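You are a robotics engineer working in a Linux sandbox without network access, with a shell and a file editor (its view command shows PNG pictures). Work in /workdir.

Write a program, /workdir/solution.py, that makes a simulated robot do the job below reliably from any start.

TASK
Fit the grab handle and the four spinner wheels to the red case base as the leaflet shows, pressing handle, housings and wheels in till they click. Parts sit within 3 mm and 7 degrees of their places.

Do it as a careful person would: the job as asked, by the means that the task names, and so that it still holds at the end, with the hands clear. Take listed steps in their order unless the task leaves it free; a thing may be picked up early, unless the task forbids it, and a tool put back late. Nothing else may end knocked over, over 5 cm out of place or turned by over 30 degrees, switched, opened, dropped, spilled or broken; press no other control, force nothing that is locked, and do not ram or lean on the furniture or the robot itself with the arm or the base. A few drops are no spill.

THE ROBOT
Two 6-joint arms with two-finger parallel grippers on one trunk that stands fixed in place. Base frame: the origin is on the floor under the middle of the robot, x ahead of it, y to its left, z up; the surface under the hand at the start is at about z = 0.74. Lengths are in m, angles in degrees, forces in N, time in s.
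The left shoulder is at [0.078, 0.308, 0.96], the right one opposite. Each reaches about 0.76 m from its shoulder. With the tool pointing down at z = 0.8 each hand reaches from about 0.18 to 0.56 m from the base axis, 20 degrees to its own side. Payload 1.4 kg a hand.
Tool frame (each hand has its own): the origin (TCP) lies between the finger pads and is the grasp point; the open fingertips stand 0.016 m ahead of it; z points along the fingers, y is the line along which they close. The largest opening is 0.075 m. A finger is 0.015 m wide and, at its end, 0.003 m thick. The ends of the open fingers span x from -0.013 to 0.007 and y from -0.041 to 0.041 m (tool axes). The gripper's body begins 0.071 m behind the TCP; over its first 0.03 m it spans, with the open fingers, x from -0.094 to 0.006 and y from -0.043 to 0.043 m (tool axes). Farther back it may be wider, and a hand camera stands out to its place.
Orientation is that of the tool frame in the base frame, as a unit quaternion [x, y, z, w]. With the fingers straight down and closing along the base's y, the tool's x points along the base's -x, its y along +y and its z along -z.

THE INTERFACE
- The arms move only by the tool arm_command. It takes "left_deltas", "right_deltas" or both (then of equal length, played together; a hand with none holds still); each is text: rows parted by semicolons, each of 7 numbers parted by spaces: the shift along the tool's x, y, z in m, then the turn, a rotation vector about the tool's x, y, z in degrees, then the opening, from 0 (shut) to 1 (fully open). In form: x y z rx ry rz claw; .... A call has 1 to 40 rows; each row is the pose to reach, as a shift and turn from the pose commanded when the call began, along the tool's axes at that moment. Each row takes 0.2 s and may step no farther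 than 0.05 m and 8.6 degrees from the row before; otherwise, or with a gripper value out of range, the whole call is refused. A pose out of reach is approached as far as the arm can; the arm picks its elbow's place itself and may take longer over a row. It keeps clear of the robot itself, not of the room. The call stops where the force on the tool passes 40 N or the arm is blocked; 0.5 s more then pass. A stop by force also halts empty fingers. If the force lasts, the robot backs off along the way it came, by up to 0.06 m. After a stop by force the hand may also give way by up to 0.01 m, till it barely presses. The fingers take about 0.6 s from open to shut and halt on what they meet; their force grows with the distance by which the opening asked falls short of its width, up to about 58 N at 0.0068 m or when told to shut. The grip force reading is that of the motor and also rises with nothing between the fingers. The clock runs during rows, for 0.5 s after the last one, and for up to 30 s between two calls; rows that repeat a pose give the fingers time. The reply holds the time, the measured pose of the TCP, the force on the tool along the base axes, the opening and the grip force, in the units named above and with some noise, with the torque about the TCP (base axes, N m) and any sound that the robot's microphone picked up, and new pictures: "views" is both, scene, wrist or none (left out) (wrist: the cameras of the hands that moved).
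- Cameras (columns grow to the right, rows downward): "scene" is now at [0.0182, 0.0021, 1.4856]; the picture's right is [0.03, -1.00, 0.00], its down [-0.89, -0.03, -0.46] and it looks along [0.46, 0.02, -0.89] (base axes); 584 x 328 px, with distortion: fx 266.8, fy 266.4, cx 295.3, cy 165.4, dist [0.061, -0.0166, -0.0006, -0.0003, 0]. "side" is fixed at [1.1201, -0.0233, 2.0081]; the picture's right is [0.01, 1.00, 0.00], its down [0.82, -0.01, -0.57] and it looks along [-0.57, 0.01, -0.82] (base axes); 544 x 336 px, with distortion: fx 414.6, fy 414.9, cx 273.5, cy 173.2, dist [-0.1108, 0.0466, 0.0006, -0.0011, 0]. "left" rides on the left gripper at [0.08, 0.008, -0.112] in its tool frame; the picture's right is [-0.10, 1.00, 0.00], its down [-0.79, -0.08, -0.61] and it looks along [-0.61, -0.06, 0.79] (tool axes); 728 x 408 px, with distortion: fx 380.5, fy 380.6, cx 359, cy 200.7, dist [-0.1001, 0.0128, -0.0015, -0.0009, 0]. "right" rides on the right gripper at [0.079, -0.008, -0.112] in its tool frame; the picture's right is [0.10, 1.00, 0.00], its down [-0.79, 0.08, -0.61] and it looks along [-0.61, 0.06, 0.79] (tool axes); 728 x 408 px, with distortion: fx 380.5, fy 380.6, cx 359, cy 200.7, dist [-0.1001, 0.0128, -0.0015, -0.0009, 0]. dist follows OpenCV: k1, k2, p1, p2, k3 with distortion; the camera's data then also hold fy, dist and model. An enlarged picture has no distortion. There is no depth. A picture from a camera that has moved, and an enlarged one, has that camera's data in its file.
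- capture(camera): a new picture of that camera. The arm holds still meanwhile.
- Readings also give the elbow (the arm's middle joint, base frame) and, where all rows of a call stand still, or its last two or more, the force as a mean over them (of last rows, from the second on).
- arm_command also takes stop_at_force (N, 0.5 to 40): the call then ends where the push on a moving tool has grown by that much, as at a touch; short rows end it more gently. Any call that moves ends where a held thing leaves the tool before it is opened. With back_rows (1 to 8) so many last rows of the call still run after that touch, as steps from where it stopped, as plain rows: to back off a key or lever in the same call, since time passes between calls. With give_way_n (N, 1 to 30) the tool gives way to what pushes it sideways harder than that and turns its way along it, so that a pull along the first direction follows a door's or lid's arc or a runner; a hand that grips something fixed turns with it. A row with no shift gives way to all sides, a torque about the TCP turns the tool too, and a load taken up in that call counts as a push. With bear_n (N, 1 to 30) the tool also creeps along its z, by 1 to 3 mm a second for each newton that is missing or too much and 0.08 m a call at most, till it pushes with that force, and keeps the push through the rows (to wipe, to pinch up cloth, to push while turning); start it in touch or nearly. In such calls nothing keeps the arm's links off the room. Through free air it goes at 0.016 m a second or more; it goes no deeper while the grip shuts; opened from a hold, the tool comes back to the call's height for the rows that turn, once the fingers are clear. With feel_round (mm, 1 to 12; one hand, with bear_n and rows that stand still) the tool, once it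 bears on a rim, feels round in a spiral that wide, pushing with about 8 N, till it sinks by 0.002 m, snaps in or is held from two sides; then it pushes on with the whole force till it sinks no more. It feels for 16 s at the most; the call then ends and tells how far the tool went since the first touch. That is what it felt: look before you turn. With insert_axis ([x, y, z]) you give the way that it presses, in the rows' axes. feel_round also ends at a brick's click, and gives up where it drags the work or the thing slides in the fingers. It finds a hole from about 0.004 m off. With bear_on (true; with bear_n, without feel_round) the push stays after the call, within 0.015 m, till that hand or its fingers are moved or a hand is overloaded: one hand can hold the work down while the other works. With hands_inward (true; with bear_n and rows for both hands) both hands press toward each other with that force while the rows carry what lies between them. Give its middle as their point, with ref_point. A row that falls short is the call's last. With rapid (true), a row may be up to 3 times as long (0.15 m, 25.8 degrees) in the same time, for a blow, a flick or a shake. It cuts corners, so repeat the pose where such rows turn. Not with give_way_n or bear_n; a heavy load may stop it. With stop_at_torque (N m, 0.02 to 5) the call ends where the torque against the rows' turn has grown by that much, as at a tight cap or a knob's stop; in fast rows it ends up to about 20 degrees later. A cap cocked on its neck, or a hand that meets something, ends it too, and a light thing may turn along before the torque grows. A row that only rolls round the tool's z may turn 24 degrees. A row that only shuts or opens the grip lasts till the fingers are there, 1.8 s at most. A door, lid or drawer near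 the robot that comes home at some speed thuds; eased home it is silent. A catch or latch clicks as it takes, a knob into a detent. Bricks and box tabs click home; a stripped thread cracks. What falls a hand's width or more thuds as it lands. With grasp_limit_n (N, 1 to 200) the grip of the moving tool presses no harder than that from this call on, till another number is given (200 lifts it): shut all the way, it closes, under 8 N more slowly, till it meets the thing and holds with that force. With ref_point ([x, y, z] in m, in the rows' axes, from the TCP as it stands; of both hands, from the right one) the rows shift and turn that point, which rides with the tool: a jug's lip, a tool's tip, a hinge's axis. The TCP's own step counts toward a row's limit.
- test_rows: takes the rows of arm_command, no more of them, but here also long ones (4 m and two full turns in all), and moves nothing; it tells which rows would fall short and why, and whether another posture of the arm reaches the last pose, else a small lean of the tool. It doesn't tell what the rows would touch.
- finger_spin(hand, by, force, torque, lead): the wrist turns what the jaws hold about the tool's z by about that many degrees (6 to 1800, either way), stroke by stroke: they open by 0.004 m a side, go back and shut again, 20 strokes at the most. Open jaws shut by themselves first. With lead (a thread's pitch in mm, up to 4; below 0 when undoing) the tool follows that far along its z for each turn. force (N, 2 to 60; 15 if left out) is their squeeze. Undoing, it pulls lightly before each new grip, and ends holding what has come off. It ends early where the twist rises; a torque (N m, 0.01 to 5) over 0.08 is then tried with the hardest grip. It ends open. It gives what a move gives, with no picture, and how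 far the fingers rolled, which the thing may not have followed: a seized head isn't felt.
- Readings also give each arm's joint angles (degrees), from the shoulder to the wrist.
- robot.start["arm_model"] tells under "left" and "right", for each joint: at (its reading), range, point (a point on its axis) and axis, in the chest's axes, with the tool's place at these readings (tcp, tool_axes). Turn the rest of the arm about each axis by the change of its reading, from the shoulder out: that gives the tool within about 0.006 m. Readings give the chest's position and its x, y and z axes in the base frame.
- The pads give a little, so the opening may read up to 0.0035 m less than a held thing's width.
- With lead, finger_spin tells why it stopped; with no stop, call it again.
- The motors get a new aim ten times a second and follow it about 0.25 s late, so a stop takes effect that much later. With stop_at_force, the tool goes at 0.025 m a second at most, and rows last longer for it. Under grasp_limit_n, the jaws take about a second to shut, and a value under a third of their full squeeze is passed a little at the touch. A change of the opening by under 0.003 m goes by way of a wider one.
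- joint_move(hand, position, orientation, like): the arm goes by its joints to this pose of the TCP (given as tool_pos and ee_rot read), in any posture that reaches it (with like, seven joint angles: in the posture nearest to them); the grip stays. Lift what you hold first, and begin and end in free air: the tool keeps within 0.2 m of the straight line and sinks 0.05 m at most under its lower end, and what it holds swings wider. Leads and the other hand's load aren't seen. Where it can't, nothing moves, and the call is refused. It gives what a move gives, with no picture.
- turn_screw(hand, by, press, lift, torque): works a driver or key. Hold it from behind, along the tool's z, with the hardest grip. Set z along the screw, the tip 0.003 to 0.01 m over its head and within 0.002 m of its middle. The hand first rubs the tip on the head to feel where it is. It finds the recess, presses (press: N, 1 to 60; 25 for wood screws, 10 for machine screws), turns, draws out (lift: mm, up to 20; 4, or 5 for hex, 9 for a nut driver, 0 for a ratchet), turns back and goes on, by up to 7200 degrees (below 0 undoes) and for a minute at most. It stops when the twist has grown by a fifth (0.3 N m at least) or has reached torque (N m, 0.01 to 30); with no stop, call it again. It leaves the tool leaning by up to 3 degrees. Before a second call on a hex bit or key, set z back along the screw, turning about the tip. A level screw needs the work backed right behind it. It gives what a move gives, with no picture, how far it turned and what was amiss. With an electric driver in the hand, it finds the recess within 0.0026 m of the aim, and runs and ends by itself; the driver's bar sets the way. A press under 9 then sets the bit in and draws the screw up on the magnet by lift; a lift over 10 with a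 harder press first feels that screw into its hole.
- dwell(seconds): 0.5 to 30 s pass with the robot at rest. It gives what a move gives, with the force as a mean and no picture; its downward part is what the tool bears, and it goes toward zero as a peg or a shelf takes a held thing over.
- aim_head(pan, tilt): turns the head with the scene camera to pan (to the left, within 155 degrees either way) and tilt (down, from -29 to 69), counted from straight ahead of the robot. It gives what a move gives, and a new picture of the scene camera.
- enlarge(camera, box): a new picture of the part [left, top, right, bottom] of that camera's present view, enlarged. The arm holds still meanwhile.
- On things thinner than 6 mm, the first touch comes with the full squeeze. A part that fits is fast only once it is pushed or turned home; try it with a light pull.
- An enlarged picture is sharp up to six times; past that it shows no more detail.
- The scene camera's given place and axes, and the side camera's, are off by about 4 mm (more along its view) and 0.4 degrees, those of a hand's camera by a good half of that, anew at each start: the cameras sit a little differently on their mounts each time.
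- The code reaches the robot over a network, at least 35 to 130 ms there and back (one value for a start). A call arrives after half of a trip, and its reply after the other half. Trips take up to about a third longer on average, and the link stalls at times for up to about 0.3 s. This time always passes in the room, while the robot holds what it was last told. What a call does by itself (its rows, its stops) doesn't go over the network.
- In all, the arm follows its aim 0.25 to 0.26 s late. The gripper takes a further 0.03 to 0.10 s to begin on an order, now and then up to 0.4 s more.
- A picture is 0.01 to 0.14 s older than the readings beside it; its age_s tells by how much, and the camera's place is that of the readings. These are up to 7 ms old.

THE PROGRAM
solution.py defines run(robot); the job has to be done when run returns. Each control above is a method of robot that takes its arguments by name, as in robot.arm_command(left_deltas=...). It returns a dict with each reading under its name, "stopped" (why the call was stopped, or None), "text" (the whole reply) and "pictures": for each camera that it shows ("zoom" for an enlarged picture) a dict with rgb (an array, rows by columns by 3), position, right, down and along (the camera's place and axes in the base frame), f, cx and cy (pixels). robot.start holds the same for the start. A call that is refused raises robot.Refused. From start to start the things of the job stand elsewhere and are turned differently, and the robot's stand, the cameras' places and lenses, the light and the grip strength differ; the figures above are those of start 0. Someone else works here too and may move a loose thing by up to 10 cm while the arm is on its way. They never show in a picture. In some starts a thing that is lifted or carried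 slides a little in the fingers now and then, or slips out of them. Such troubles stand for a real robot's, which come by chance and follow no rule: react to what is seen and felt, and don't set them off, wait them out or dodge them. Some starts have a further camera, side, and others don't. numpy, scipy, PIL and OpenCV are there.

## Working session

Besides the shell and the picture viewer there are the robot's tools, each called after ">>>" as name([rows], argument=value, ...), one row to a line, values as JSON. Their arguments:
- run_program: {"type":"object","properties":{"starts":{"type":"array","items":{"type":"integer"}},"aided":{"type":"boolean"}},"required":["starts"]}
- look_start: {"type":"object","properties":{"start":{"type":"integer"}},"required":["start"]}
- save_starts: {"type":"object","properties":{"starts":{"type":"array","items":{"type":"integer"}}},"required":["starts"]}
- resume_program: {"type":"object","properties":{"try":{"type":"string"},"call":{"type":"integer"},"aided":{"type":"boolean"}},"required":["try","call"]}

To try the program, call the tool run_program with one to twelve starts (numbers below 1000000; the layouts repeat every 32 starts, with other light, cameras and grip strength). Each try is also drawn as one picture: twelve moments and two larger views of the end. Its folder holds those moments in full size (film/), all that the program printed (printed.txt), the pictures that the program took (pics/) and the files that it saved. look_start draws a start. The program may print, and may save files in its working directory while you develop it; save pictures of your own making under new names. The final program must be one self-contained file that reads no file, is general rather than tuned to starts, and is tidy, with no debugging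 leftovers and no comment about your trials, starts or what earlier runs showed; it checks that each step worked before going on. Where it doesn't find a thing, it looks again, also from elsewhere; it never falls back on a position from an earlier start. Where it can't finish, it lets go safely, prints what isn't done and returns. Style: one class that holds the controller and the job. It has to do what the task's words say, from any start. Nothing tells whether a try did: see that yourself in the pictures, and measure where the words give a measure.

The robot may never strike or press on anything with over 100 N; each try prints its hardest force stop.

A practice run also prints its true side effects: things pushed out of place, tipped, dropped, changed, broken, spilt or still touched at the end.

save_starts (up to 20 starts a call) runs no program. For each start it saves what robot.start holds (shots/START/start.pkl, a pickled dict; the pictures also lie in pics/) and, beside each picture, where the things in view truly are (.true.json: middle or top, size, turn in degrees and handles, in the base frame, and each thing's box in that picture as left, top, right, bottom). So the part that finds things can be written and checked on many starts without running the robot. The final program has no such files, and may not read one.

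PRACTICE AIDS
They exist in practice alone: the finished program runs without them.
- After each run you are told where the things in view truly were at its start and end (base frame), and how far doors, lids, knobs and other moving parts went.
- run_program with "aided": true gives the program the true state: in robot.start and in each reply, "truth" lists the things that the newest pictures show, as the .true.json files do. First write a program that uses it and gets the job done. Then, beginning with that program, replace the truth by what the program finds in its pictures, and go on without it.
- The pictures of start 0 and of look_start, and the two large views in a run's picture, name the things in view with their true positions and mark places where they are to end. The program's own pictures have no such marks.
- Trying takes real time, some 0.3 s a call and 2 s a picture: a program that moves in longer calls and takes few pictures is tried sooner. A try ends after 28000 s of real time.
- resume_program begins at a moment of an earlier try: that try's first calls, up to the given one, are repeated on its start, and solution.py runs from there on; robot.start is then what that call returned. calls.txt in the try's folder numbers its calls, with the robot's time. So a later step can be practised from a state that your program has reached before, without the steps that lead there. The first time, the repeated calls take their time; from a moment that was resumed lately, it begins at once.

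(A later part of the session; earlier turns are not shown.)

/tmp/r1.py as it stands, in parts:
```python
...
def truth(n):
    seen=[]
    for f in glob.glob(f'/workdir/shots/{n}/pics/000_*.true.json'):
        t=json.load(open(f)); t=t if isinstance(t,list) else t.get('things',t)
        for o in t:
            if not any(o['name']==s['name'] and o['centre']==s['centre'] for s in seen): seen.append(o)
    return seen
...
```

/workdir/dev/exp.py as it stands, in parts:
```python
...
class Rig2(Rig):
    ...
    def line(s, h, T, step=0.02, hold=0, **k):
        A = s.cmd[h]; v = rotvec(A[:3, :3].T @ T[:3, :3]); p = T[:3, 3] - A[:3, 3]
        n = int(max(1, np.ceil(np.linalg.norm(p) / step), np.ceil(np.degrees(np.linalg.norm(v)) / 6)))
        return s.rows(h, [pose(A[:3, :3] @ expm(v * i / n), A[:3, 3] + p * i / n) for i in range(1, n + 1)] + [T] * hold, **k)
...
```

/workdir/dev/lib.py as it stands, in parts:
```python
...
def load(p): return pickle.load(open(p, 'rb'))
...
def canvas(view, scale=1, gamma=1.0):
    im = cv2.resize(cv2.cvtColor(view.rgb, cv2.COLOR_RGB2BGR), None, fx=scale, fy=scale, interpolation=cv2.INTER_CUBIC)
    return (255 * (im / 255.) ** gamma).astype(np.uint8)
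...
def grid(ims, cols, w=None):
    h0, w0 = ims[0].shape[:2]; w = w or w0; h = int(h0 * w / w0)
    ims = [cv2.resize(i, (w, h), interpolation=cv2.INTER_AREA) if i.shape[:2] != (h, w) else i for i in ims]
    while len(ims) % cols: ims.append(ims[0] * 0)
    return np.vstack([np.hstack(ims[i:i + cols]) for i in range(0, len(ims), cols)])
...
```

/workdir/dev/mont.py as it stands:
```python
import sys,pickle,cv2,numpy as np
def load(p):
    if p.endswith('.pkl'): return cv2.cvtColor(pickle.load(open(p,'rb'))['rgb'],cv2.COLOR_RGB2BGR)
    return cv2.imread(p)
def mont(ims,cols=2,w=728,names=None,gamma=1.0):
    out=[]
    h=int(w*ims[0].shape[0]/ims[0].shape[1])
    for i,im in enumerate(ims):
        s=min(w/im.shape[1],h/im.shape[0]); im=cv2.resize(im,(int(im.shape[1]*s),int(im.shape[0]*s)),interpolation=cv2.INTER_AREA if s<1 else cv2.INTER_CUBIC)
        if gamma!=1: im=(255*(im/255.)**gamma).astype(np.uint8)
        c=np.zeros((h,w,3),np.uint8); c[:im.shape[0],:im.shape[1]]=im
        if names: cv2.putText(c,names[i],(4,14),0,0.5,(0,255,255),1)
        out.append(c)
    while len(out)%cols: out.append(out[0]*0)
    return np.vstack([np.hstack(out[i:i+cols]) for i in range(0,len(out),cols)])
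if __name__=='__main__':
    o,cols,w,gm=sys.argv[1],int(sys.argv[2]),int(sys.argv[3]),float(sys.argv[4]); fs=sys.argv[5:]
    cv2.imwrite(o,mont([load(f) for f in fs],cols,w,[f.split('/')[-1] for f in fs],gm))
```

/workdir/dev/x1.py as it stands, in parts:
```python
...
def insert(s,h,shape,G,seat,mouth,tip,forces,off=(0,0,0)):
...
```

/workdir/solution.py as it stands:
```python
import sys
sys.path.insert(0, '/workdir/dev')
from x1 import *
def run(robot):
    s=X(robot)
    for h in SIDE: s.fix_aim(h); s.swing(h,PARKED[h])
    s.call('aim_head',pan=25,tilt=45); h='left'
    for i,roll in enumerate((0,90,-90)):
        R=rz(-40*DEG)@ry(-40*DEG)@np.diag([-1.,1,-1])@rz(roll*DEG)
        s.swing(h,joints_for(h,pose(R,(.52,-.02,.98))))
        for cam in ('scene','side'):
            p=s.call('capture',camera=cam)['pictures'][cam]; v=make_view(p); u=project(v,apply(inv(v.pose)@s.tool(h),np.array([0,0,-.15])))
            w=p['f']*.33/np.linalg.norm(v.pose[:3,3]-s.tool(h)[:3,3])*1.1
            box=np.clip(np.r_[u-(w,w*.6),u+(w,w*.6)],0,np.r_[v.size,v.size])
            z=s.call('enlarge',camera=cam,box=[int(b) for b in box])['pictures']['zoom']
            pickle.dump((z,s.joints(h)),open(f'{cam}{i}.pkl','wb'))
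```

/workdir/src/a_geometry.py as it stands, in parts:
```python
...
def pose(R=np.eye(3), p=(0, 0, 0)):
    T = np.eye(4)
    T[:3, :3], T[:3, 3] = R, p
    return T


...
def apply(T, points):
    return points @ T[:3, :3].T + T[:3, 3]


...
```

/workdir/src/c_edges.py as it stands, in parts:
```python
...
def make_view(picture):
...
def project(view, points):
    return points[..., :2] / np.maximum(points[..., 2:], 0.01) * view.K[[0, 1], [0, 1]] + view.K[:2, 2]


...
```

```bash
cd /workdir; cat runs/006_start1/solution.py | head -50; python3 - <<'E'
import sys; sys.path.insert(0,'dev')
from lib import *
for n in (1,2,5,6):
    ims=[]
    for j in range(2):
        for i in range(3):
            p=load(f'runs/006_start{n}/tile{i}{j}.pkl'); ims.append(cv2.cvtColor(np.asarray(p['rgb']),cv2.COLOR_RGB2BGR))
    print(ims[0].shape,{k:v for k,v in p.items() if k!='rgb'})
    cv2.imwrite(f'/tmp/t{n}.png',grid(ims,3))
E
cat shots/0/pics/000_scene.true.json | head -c 2500
```

```text
import sys, os
sys.path.insert(0, '/workdir/dev')
from exp import *
np.set_printoptions(precision=3, suppress=True, linewidth=150)
def run(robot):
    g = Rig2(robot); t0 = time.time()
    for h in SIGN:
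        g.goq(h, np.radians([45 * SIGN[h], -35, 135, 40, 0, 0]))
    r = g.call('aim_head', pan=0, tilt=56); sc = g.keep('scene', r, 'scene')
    w = sc['f'] * 584 / 850; hh = w * 328 / 584
    u0, u1 = max(0, sc['cx'] - 1.0 * sc['f']), min(584, sc['cx'] + 0.9 * sc['f']); v0, v1 = sc['cy'] - 0.31 * sc['f'], sc['cy'] + 0.45 * sc['f']
    for i, u in enumerate(np.linspace(u0, u1 - w, 3)):
        for j, v in enumerate(np.linspace(v0, v1 - hh, 2)):
            g.zoom(f'tile{i}{j}', 'scene', np.rint([u, v, u + w, v + hh]))
    for h in SIGN:
        s = SIGN[h]
        for i, (tgt, yaw, tilt) in enumerate([((0.42, 0.33 * s + 0.03, 0.74), 0, -12), ((0.42, 0.08 * s, 0.74), -40 * s, -5)]):
            T = look_pose(h, tgt, down(yaw, tilt), 0.36)
            if ik(h, T) is None: T = look_pose(h, tgt, down(yaw, 10), 0.36)
            g.go(h, T); g.zoom(f'{h}{i}', h, [100, 0, 620, 292])
        g.goq(h, np.radians([45 * SIGN[h], -35, 135, 40, 0, 0]))
    print(t0, time.time() - t0)
(327, 584, 3) {'position': array([0.03, 0.  , 1.49]), 'right': array([ 0., -1.,  0.]), 'down': array([-0.83, -0.  , -0.56]), 'along': array([ 0.56,  0.  , -0.83]), 'f': 858.0, 'cx': -170.6, 'cy': -55.0, 'age_s': 0.022, 'tag': 'tile21', 'read': {'stopped': None, 'clock': 6.5, 'left_tool_pos': [0.23, 0.4688, 0.9823], 'left_ee_rot': [-0.364, 0.867, 0.131, 0.313], 'left_contact_force': [1.5, 0.4, 1.6], 'left_ft_torque': [-0.02, 0.03, 0.07], 'left_width': 0.0748, 'left_grasp_force': 0.1, 'left_joint angles': [-44.5, -35.0, 0.0, 134.4, 40.9, 90.7, 0.9], 'left_elbow': [-0.0359, 0.2082, 1.1763], 'right_tool_pos': [0.2286, -0.4703, 0.9804], 'right_ee_rot': [0.362, 0.868, -0.133, 0.313], 'right_contact_force': [1.1, -0.9, 1.0], 'right_ft_torque': [0.02, 0.04, -0.04], 'right_width': 0.0749, 'right_grasp_force': 0.0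, 'right_joint angles': [-45.0, -35.2, 0.0, 135.0, 40.4, 90.4, 0.1], 'right_elbow': [-0.0344, -0.2073, 1.1746], 'chest position': [-0.0001, 0.0002, 0.96], 'chest axes': [[1.0, 0.0, 0.0], [0.0, 1.0, 0.0], [0.0, 0.0, 1.0]], 'head pan, tilt': [0.1, 56.0]}, 'truth': None}
(327, 584, 3) {'position': array([0.03, 0.  , 1.49]), 'right': array([ 0., -1.,  0.]), 'down': array([-0.83, -0.  , -0.56]), 'along': array([ 0.56,  0.  , -0.83]), 'f': 856.4, 'cx': -170.1, 'cy': -54.2, 'age_s': 0.016, 'tag': 'tile21', 'read': {'stopped': None, 'clock': 6.5, 'left_tool_pos': [0.2289, 0.4687, 0.9825], 'left_ee_rot': [-0.36, 0.869, 0.129, 0.315], 'left_contact_force': [1.2, 0.6, 0.7], 'left_ft_torque': [-0.02, 0.0, 0.02], 'left_width': 0.075, 'left_grasp_force': 0.1, 'left_joint angles': [-45.1, -35.3, 0.0, 134.6, 41.0, 89.8, 0.0], 'left_elbow': [-0.0336, 0.2078, 1.1758], 'right_tool_pos': [0.2315, -0.469, 0.981], 'right_ee_rot': [0.351, 0.872, -0.128, 0.316], 'right_contact_force': [0.4, -1.3, 1.6], 'right_ft_torque': [0.02, 0.05, 0.09], 'right_width': 0.0748, 'right_grasp_force': 0.0, 'right_joint angles': [-44.8, -34.8, 0.0, 134.6, 40.4, 89.5, -0.8], 'right_elbow': [-0.0351, -0.2069, 1.179], 'chest position': [-0.0, -0.0, 0.9599], 'chest axes': [[1.0, 0.0, 0.0], [0.0, 1.0, 0.0], [0.0, 0.0, 1.0]], 'head pan, tilt': [0.1, 56.0]}, 'truth': None}
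(327, 584, 3) {'position': array([ 0.03, -0.  ,  1.49]), 'right': array([-0., -1.,  0.]), 'down': array([-0.83,  0.  , -0.56]), 'along': array([ 0.56, -0.  , -0.83]), 'f': 860.8, 'cx': -172.0, 'cy': -55.0, 'age_s': 0.024, 'tag': 'tile21', 'read': {'stopped': None, 'clock': 5.9, 'left_tool_pos': [0.2297, 0.4712, 0.9819], 'left_ee_rot': [-0.356, 0.87, 0.135, 0.313], 'left_contact_force': [-0.1, 0.7, -0.2], 'left_ft_torque': [0.02, 0.05, -0.07], 'left_width': 0.0748, 'left_grasp_force': 0.1, 'left_joint angles': [-44.8, -34.9, 0.0, 134.6, 40.3, 90.4, -0.5], 'left_elbow': [-0.0351, 0.2086, 1.1744], 'right_tool_pos': [0.2318, -0.4683, 0.9809], 'right_ee_rot': [0.353, 0.872, -0.131, 0.312], 'right_contact_force': [0.9, 0.3, 0.4], 'right_ft_torque': [0.03, 0.07, 0.0], 'right_width': 0.0752, 'right_grasp_force': 0.1, 'right_joint angles': [-44.0, -34.8, 0.0, 134.6, 40.6, 90.5, -0.1], 'right_elbow': [-0.0354, -0.2082, 1.1761], 'chest position': [-0.0001, 0.0001, 0.96], 'chest axes': [[1.0, 0.0, 0.0], [0.0, 1.0, 0.0], [0.0, 0.0, 1.0]], 'head pan, tilt': [0.0, 56.1]}, 'truth': None}
(327, 584, 3) {'position': array([ 0.03, -0.  ,  1.49]), 'right': array([-0., -1.,  0.]), 'down': array([-0.83,  0.  , -0.56]), 'along': array([ 0.56, -0.  , -0.83]), 'f': 853.4, 'cx': -168.2, 'cy': -54.0, 'age_s': 0.044, 'tag': 'tile21', 'read': {'stopped': None, 'clock': 6.4, 'left_tool_pos': [0.2294, 0.4713, 0.9809], 'left_ee_rot': [-0.362, 0.868, 0.131, 0.314], 'left_contact_force': [1.2, -1.0, 1.1], 'left_ft_torque': [-0.06, 0.03, 0.09], 'left_width': 0.0753, 'left_grasp_force': 0.0, 'left_joint angles': [-45.3, -34.8, 0.0, 134.7, 40.3, 90.0, 0.1], 'left_elbow': [-0.0318, 0.2054, 1.1741], 'right_tool_pos': [0.233, -0.4698, 0.9815], 'right_ee_rot': [0.36, 0.869, -0.126, 0.316], 'right_contact_force':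 [1.3, 0.7, 0.9], 'right_ft_torque': [0.05, 0.02, -0.03], 'right_width': 0.0748, 'right_grasp_force': 0.1, 'right_joint angles': [-44.7, -34.4, 0.0, 134.4, 40.2, 89.7, 0.4], 'right_elbow': [-0.0314, -0.2066, 1.1778], 'chest position': [-0.0001, 0.0002, 0.9599], 'chest axes': [[1.0, 0.0, 0.0], [0.0, 1.0, 0.0], [0.0, 0.0, 1.0]], 'head pan, tilt': [0.0, 56.0]}, 'truth': None}
{"time_s": 0.0, "things": [{"name": "red case base", "centre": [0.413, -0.001, 0.767], "size": [0.302, 0.192, 0.053], "yaw": -90.0, "tilt": 0, "foot_top_z": [0.74, 0.793], "box": [248, 130, 351, 192]}, {"name": "wheel fork", "centre": [0.38, 0.225, 0.754], "size": [0.03, 0.039, 0.058], "yaw": -165.0, "tilt": 68, "foot_top_z": [0.725, 0.783], "box": [217, 162, 238, 173]}, {"name": "wheel fork", "centre": [0.471, 0.289, 0.76], "size": [0.03, 0.039, 0.058], "yaw": -106.0, "tilt": 68, "foot_top_z": [0.731, 0.789], "box": [204, 132, 217, 149]}, {"name": "wheel fork", "centre": [0.588, 0.02, 0.753], "size": [0.03, 0.039, 0.058], "yaw": 26.0, "tilt": 105, "foot_top_z": [0.731, 0.775], "box": [291, 108, 299, 122]}, {"name": "wheel fork", "centre": [0.55, 0.096, 0.754], "size": [0.03, 0.039, 0.058], "yaw": 37.0, "tilt": 66, "foot_top_z": [0.722, 0.786], "box": [263, 118, 280, 130]}, {"name": "swivel housing", "centre": [0.516, 0.408, 0.754], "size": [0.054, 0.054, 0.028], "yaw": 0.0, "tilt": 0, "foot_top_z": [0.74, 0.768], "box": [166, 122, 187, 136]}, {"name": "twin wheel", "centre": [0.243, -0.069, 0.765], "size": [0.038, 0.05, 0.05], "yaw": -99.0, "tilt": 0, "foot_top_z": [0.74, 0.79], "box": [314, 203, 331, 223]}, {"name": "swivel housing", "centre": [0.265, 0.329, 0.754], "size": [0.054, 0.054, 0.028], "yaw": -168.0, "tilt": 0, "foot_top_z": [0.74, 0.768], "box": [174, 192, 194, 213]}, {"name": "twin wheel",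 "centre": [0.327, -0.32, 0.765], "size": [0.038, 0.05, 0.05], "yaw": 123.0, "tilt": 158, "foot_top_z": [0.732, 0.797], "box": [398, 177, 421, 197]}, {"name": "swivel housing", "centre": [0.261, 0.003, 0.754], "size": [0.054, 0.054, 0.028], "yaw": -72.0, "tilt": 0, "foot_top_z": [0.74, 0.768], "box": [287, 196, 308, 218]}, {"name": "twin wheel", "centre": [0.462, -0.424, 0.765], "size": [0.038, 0.05, 0.05], "yaw": -108.0, "tilt": 0, "foot_top_z": [0.74, 0.79], "box": [427, 139, 446, 158]}, {"name": "swivel housing", "centre": [0.267, 0.177, 0.754], "size": [0.054, 0.054, 0.028], "yaw": -164.0, "tilt": 0, "foot_top_z": [0.74, 0.768], "box": [226, 192, 247, 213]}, {"name": "twin wheel", "centre": [0.597, -0.403, 0.765], "size": [0.038, 0.05, 0.05], "yaw": -158.0, "tilt": 0, "foot_top_z": [0.74, 0.79]}, {"name": "grab handle", "centre": [0.286, -0.278, 0.758], "size": [0.116, 0.022, 0.037], "yaw": 88.0, "tilt": 0, "foot_top_z": [0.74, 0.777], "box": [375, 194, 419, 207]}, {"name": "wheel stand", "centre": [0.473, -0.277, 0.745], "size": [0.144, 0.152, 0.01], "
```

View /tmp/t1.png

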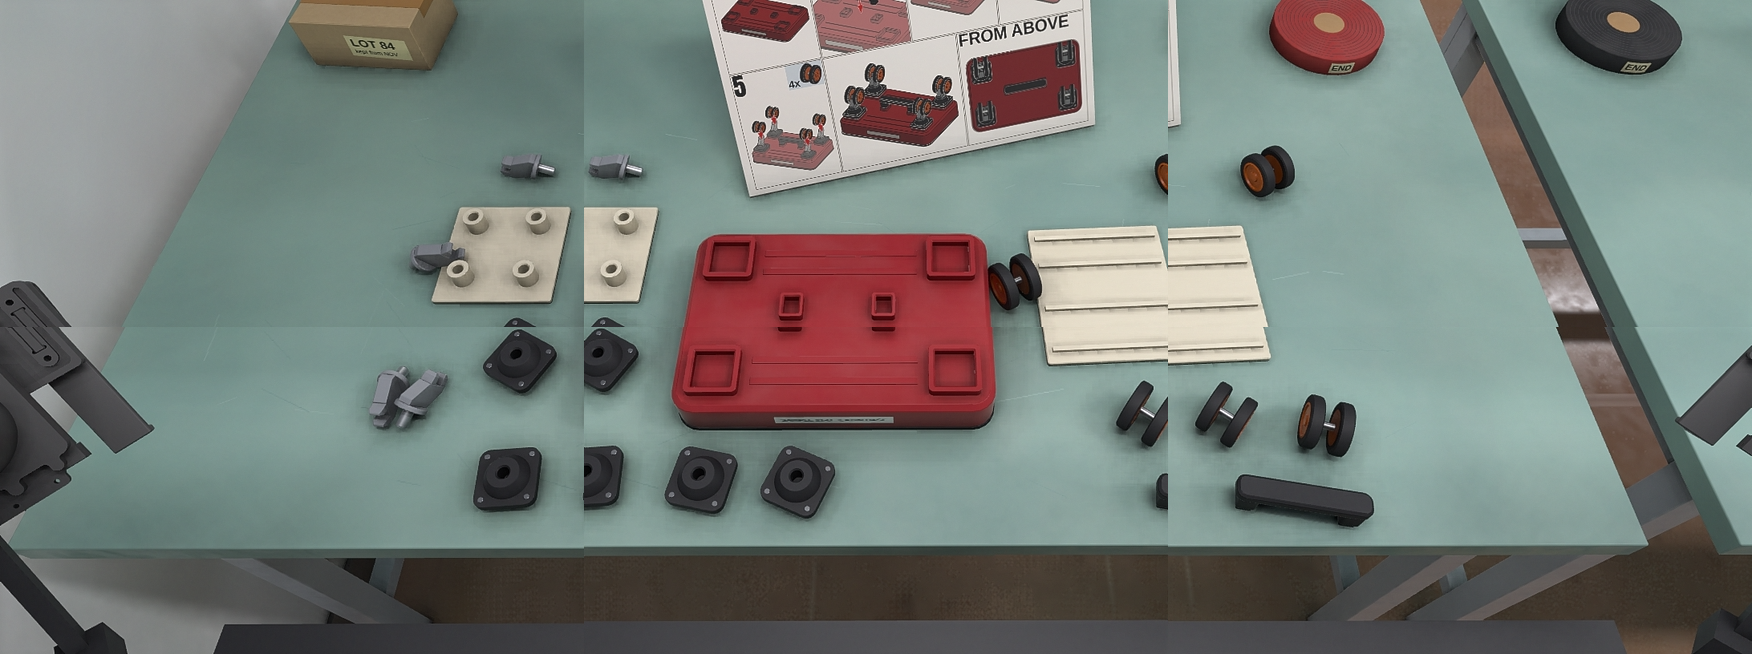

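```bash
cd /workdir; python3 dev/mont.py /tmp/m.png 1 1500 1.0 /tmp/t2.png /tmp/t5.png /tmp/t6.png
```

```text
(no output)
```

View /tmp/m.png

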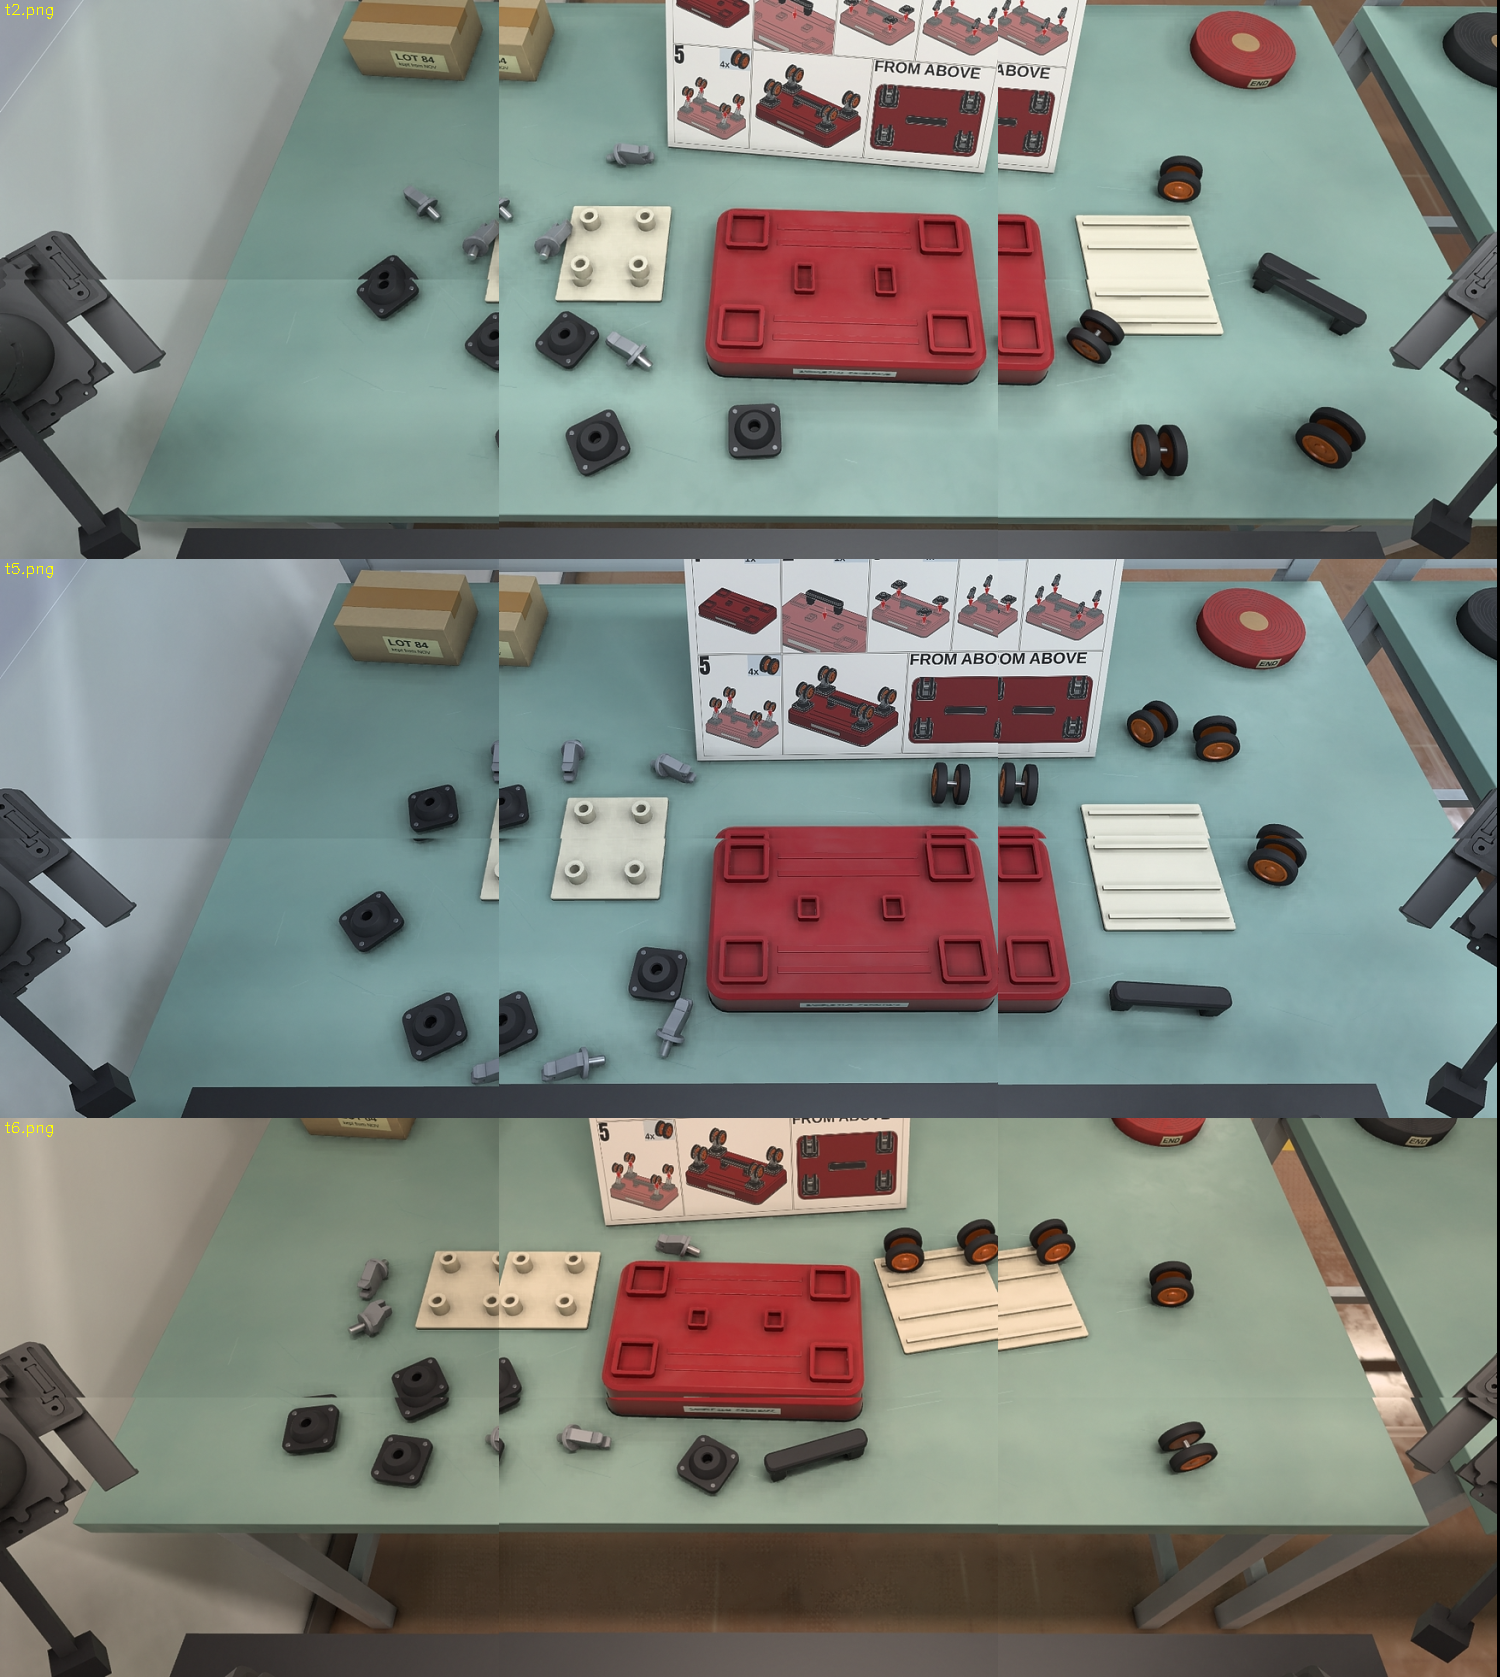

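```bash
cd /workdir; cp /tmp/r1.py dev/r1.py; python3 - <<'E'
import sys; sys.path.insert(0,'dev')
from r1 import *
from collections import Counter
print(Counter(o['name'] for n in range(16) for o in truth(n)))
for n in (0,1,2,5,6,9):
    for o in truth(n):
        if o['name'] not in ('wheel fork','twin wheel','swivel housing','grab handle'): print(n,{k:v for k,v in o.items() if k!='box'})
print([ (o['tilt'],round(o['centre'][2]-.74,3)) for n in range(16) for o in truth(n) if o['name']=='wheel fork' and abs(o['tilt']-68)>1])
print(Counter((o['name'],o['tilt'] if 'wheel' not in o['name'] else 0,round(o['centre'][2]-.74,3)) for n in range(16) for o in truth(n) if o['name'] in ('twin wheel','swivel housing','grab handle')))
E
ls runs/006_start1/things runs/006_start1/pics | head -30
```

```text
Counter({'wheel fork': 64, 'swivel housing': 64, 'twin wheel': 64, 'red case base': 16, 'grab handle': 16, 'wheel stand': 16, 'fork stand': 16})
0 {'name': 'red case base', 'centre': [0.413, -0.001, 0.767], 'size': [0.302, 0.192, 0.053], 'yaw': -90.0, 'tilt': 0, 'foot_top_z': [0.74, 0.793]}
0 {'name': 'wheel stand', 'centre': [0.473, -0.277, 0.745], 'size': [0.144, 0.152, 0.01], 'yaw': -84.0, 'tilt': 0, 'foot_top_z': [0.74, 0.75]}
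0 {'name': 'fork stand', 'centre': [0.498, 0.272, 0.752], 'size': [0.124, 0.124, 0.025], 'yaw': -107.0, 'tilt': 0, 'foot_top_z': [0.74, 0.765]}
1 {'name': 'red case base', 'centre': [0.455, 0.08, 0.767], 'size': [0.302, 0.192, 0.053], 'yaw': -90.0, 'tilt': 0, 'foot_top_z': [0.74, 0.793]}
1 {'name': 'wheel stand', 'centre': [0.506, -0.195, 0.745], 'size': [0.144, 0.152, 0.01], 'yaw': -87.0, 'tilt': 0, 'foot_top_z': [0.74, 0.75]}
1 {'name': 'fork stand', 'centre': [0.55, 0.355, 0.752], 'size': [0.124, 0.124, 0.025], 'yaw': -90.0, 'tilt': 0, 'foot_top_z': [0.74, 0.765]}
2 {'name': 'red case base', 'centre': [0.437, -0.068, 0.767], 'size': [0.302, 0.192, 0.053], 'yaw': -92.0, 'tilt': 0, 'foot_top_z': [0.74, 0.793]}
2 {'name': 'fork stand', 'centre': [0.5, 0.205, 0.752], 'size': [0.124, 0.124, 0.025], 'yaw': -90.0, 'tilt': 0, 'foot_top_z': [0.74, 0.765]}
2 {'name': 'wheel stand', 'centre': [0.475, -0.35, 0.745], 'size': [0.144, 0.152, 0.01], 'yaw': -90.0, 'tilt': 0, 'foot_top_z': [0.74, 0.75]}
5 {'name': 'red case base', 'centre': [0.355, -0.07, 0.767], 'size': [0.302, 0.192, 0.053], 'yaw': -90.0, 'tilt': 0, 'foot_top_z': [0.74, 0.793]}
5 {'name': 'wheel stand', 'centre': [0.425, -0.35, 0.745], 'size': [0.144, 0.152, 0.01], 'yaw': -90.0, 'tilt': 0, 'foot_top_z': [0.74, 0.75]}
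5 {'name': 'fork stand', 'centre': [0.45, 0.205, 0.752], 'size': [0.124, 0.124, 0.025], 'yaw': -90.0, 'tilt': 0, 'foot_top_z': [0.74, 0.765]}
6 {'name': 'red case base', 'centre': [0.521, 0.054, 0.767], 'size': [0.302, 0.192, 0.053], 'yaw': -91.0, 'tilt': 0, 'foot_top_z': [0.74, 0.793]}
6 {'name': 'fork stand', 'centre': [0.6, 0.305, 0.752], 'size': [0.124, 0.124, 0.025], 'yaw': -90.0, 'tilt': 0, 'foot_top_z': [0.74, 0.765]}
6 {'name': 'wheel stand', 'centre': [0.59, -0.208, 0.745], 'size': [0.144, 0.152, 0.01], 'yaw': -79.0, 'tilt': 0, 'foot_top_z': [0.74, 0.75]}
9 {'name': 'red case base', 'centre': [0.441, 0.111, 0.767], 'size': [0.302, 0.192, 0.053], 'yaw': -37.0, 'tilt': 0, 'foot_top_z': [0.74, 0.793]}
9 {'name': 'fork stand', 'centre': [0.55, 0.405, 0.752], 'size': [0.124, 0.124, 0.025], 'yaw': -90.0, 'tilt': 0, 'foot_top_z': [0.74, 0.765]}
9 {'name': 'wheel stand', 'centre': [0.525, -0.15, 0.745], 'size': [0.144, 0.152, 0.01], 'yaw': -90.0, 'tilt': 0, 'foot_top_z': [0.74, 0.75]}
[(105, 0.013), (66, 0.014), (56, 0.016), (108, 0.014), (105, 0.013), (66, 0.014), (56, 0.016), (66, 0.014), (105, 0.013), (66, 0.014), (105, 0.013), (105, 0.019), (105, 0.013), (94, 0.014), (105, 0.013), (72, 0.016), (105, 0.013), (105, 0.019), (105, 0.013), (105, 0.013), (105, 0.013), (105, 0.013)]
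Counter({('swivel housing', 0, 0.014): 64, ('twin wheel', 0, 0.025): 60, ('grab handle', 0, 0.018): 16, ('twin wheel', 0, 0.031): 3, ('twin wheel', 0, 0.028): 1})
runs/006_start1/pics:
000_left.json
000_left.png
000_right.json
000_right.png
000_scene.json
000_scene.png
000_side.json
000_side.png
004_scene.json
004_scene.png
005_zoom.json
005_zoom.png
006_zoom.json
006_zoom.png
007_zoom.json
007_zoom.png
008_zoom.json
008_zoom.png
009_zoom.json
009_zoom.png
010_zoom.json
010_zoom.png
012_zoom.json
012_zoom.png
014_zoom.json
014_zoom.png
018_zoom.json
018_zoom.png
020_zoom.jsonls: cannot access 'runs/006_start1/things': No such file or directory
```

```bash
cd /workdir; ls shots/*/pics/000_side.png | wc -l; python3 - <<'E'
import sys; sys.path.insert(0,'dev')
from lib import *
s=load('shots/0/start.pkl')
ims=[]
v=make_view(s['pictures']['scene']); ims.append(canvas(v,4)[0:480,800:1600])
v=make_view(s['pictures']['side']); ims.append(canvas(v,4)[520:1000,750:1550])
cv2.imwrite('/tmp/m.png',np.hstack(ims))
E
```

```text
16
```

View /tmp/m.png

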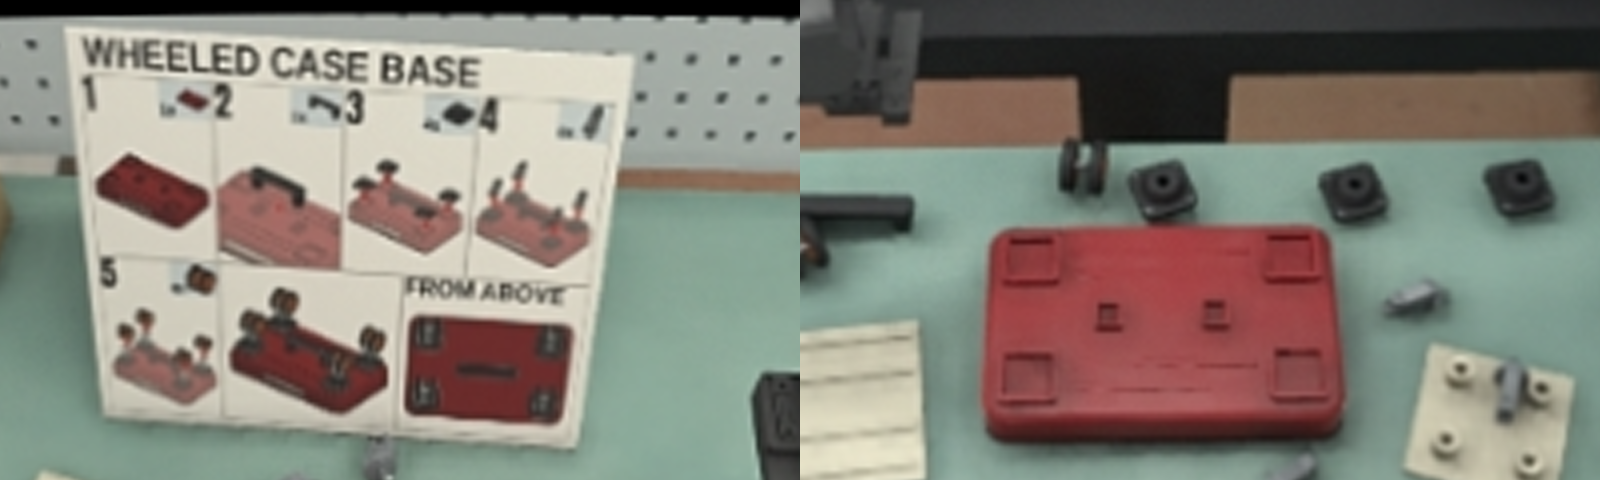

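```bash
cd /workdir; python3 - <<'E'
import sys; sys.path.insert(0,'dev')
from lib import *
from scipy.optimize import least_squares
s=load('shots/0/start.pkl')
v=make_view(s['pictures']['scene'])
px=(np.array([(65,27),(633,55),(577,449),(104,415)])+(800,0)+.5)/4-.5
def f(x):
    W,H,a,yaw,X,Y=x
    P=np.array([(H*np.sin(a),W/2,H*np.cos(a)),(H*np.sin(a),-W/2,H*np.cos(a)),(0,-W/2,0),(0,W/2,0)])
    return (project(v,apply(inv(v.pose)@pose(rz(yaw),(X,Y,.74)),P))-px).ravel()
r=least_squares(f,[.36,.3,.3,0,.65,0]); print(r.x*[1e3,1e3,57.3,57.3,1e3,1e3],r.fun)
ims=[]
for n in range(16):
    v=make_view(load(f'shots/{n}/start.pkl')['pictures']['scene']); ims.append(canvas(v)[:290,40:540])
cv2.imwrite('/tmp/m.png',grid(ims,4,440))
E
```

```text
[421.73 300.5   30.67  -2.95 635.75  62.07] [ 0.07 -0.21  0.13  0.22 -0.15 -0.32 -0.09  0.31]
```

View /tmp/m.png

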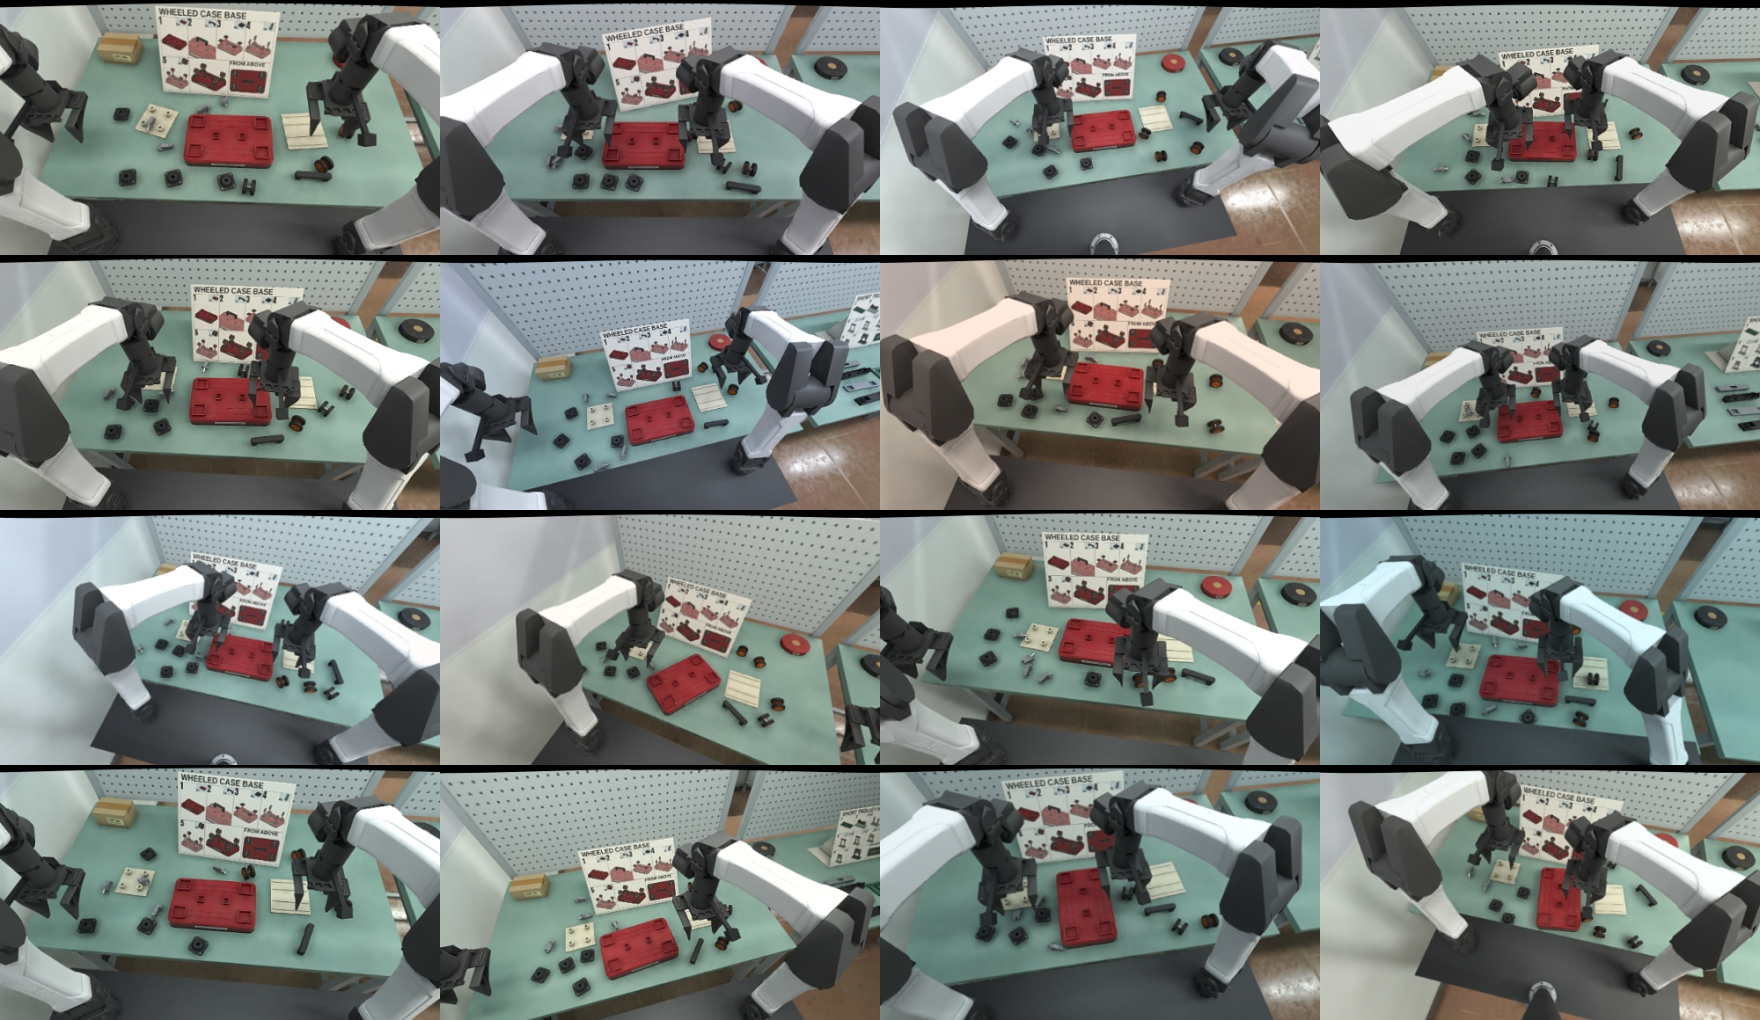

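```bash
cd /workdir
cat > /tmp/c1.py <<'E'
import sys; sys.path.insert(0,'/workdir/dev')
from r1 import *
def stitched(tiles, f=850.0):
    left,top,right,bottom=-1.0,-0.31,0.9,0.45
    size=(int((right-left)*f),int((bottom-top)*f)); rgb=np.zeros((size[1],size[0],3),np.uint8)
    cx,cy=-left*f,-top*f
    for t in tiles:
        k=f/t['f']; cv2.warpAffine(np.asarray(t['rgb']),np.array([[k,0,cx-k*t['cx']],[0,k,cy-k*t['cy']]]),size,rgb,cv2.INTER_LINEAR,cv2.BORDER_TRANSPARENT)
    return {**tiles[0],'rgb':rgb,'f':f,'fy':f,'cx':cx,'cy':cy}
def sv(n): return make_view(stitched([load(f'/workdir/runs/006_start{n}/tile{i}{j}.pkl') for i in range(3) for j in range(2)]))
if __name__=='__main__':
  ims=[]
  for n in (1,2,5,6):
    for v in [sv(n)]+[make_view(load(f'/workdir/runs/006_start{n}/{h}.pkl')) for h in ('left0','right0')]:
        L=np.log(cv2.GaussianBlur(v.rgb.astype(np.float32),(0,0),.8)+8)
        a=L[...,0]-L[...,1]; b=L[...,2]-L[...,1]; y=L[...,1]
        g=(a<-.12)&(y>4); m=np.median(L[g],axis=0); print(n,np.exp(m)-8,g.mean())
        D=L-m; a=D[...,0]-D[...,1]; b=D[...,2]-D[...,1]; y=D[...,1]
        for u,w,rg in ((a,b,[[-.3,1.7],[-1,.5]]),(a,y,[[-.3,1.7],[-2,1]])):
            H=np.histogram2d(u.ravel(),w.ravel(),(200,150),rg)[0]
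            im=cv2.applyColorMap(np.uint8(np.clip(np.log1p(H.T[::-1])*35,0,255)),cv2.COLORMAP_JET); im=cv2.resize(im,(300,225))
            for t in (0,.5,1,1.5): cv2.line(im,(int((t+.3)/2*300),215),(int((t+.3)/2*300),225),(255,255,255))
            for t in (0,-.5,-1): yy=int(225*(1-(t-rg[1][0])/(rg[1][1]-rg[1][0]))); cv2.line(im,(0,yy),(10,yy),(255,255,255))
            ims.append(im)
  cv2.imwrite('/tmp/m.png',grid(ims,6))
E
python3 /tmp/c1.py
```

```text
1 [128.94 154.18 148.26] 0.5086466850060866
1 [109.7  139.27 132.3 ] 0.5748542411134098
1 [103.27 127.22 118.89] 0.6246910180284263
2 [139.73 169.43 161.02] 0.5042126350295699
2 [147.19 178.38 168.49] 0.6697788763803434
2 [155.6  189.67 172.57] 0.5525941051613423
5 [120.31 152.46 152.81] 0.47318962129417513
5 [129.52 166.65 166.01] 0.6170840162282705
5 [120.2  151.56 150.18] 0.4218880141863027
6 [113.7  129.65 112.77] 0.01817423726864055
6 [137.99 170.9  160.55] 0.6518075445337059
6 [142.04 174.65 164.23] 0.7066619199871034
```

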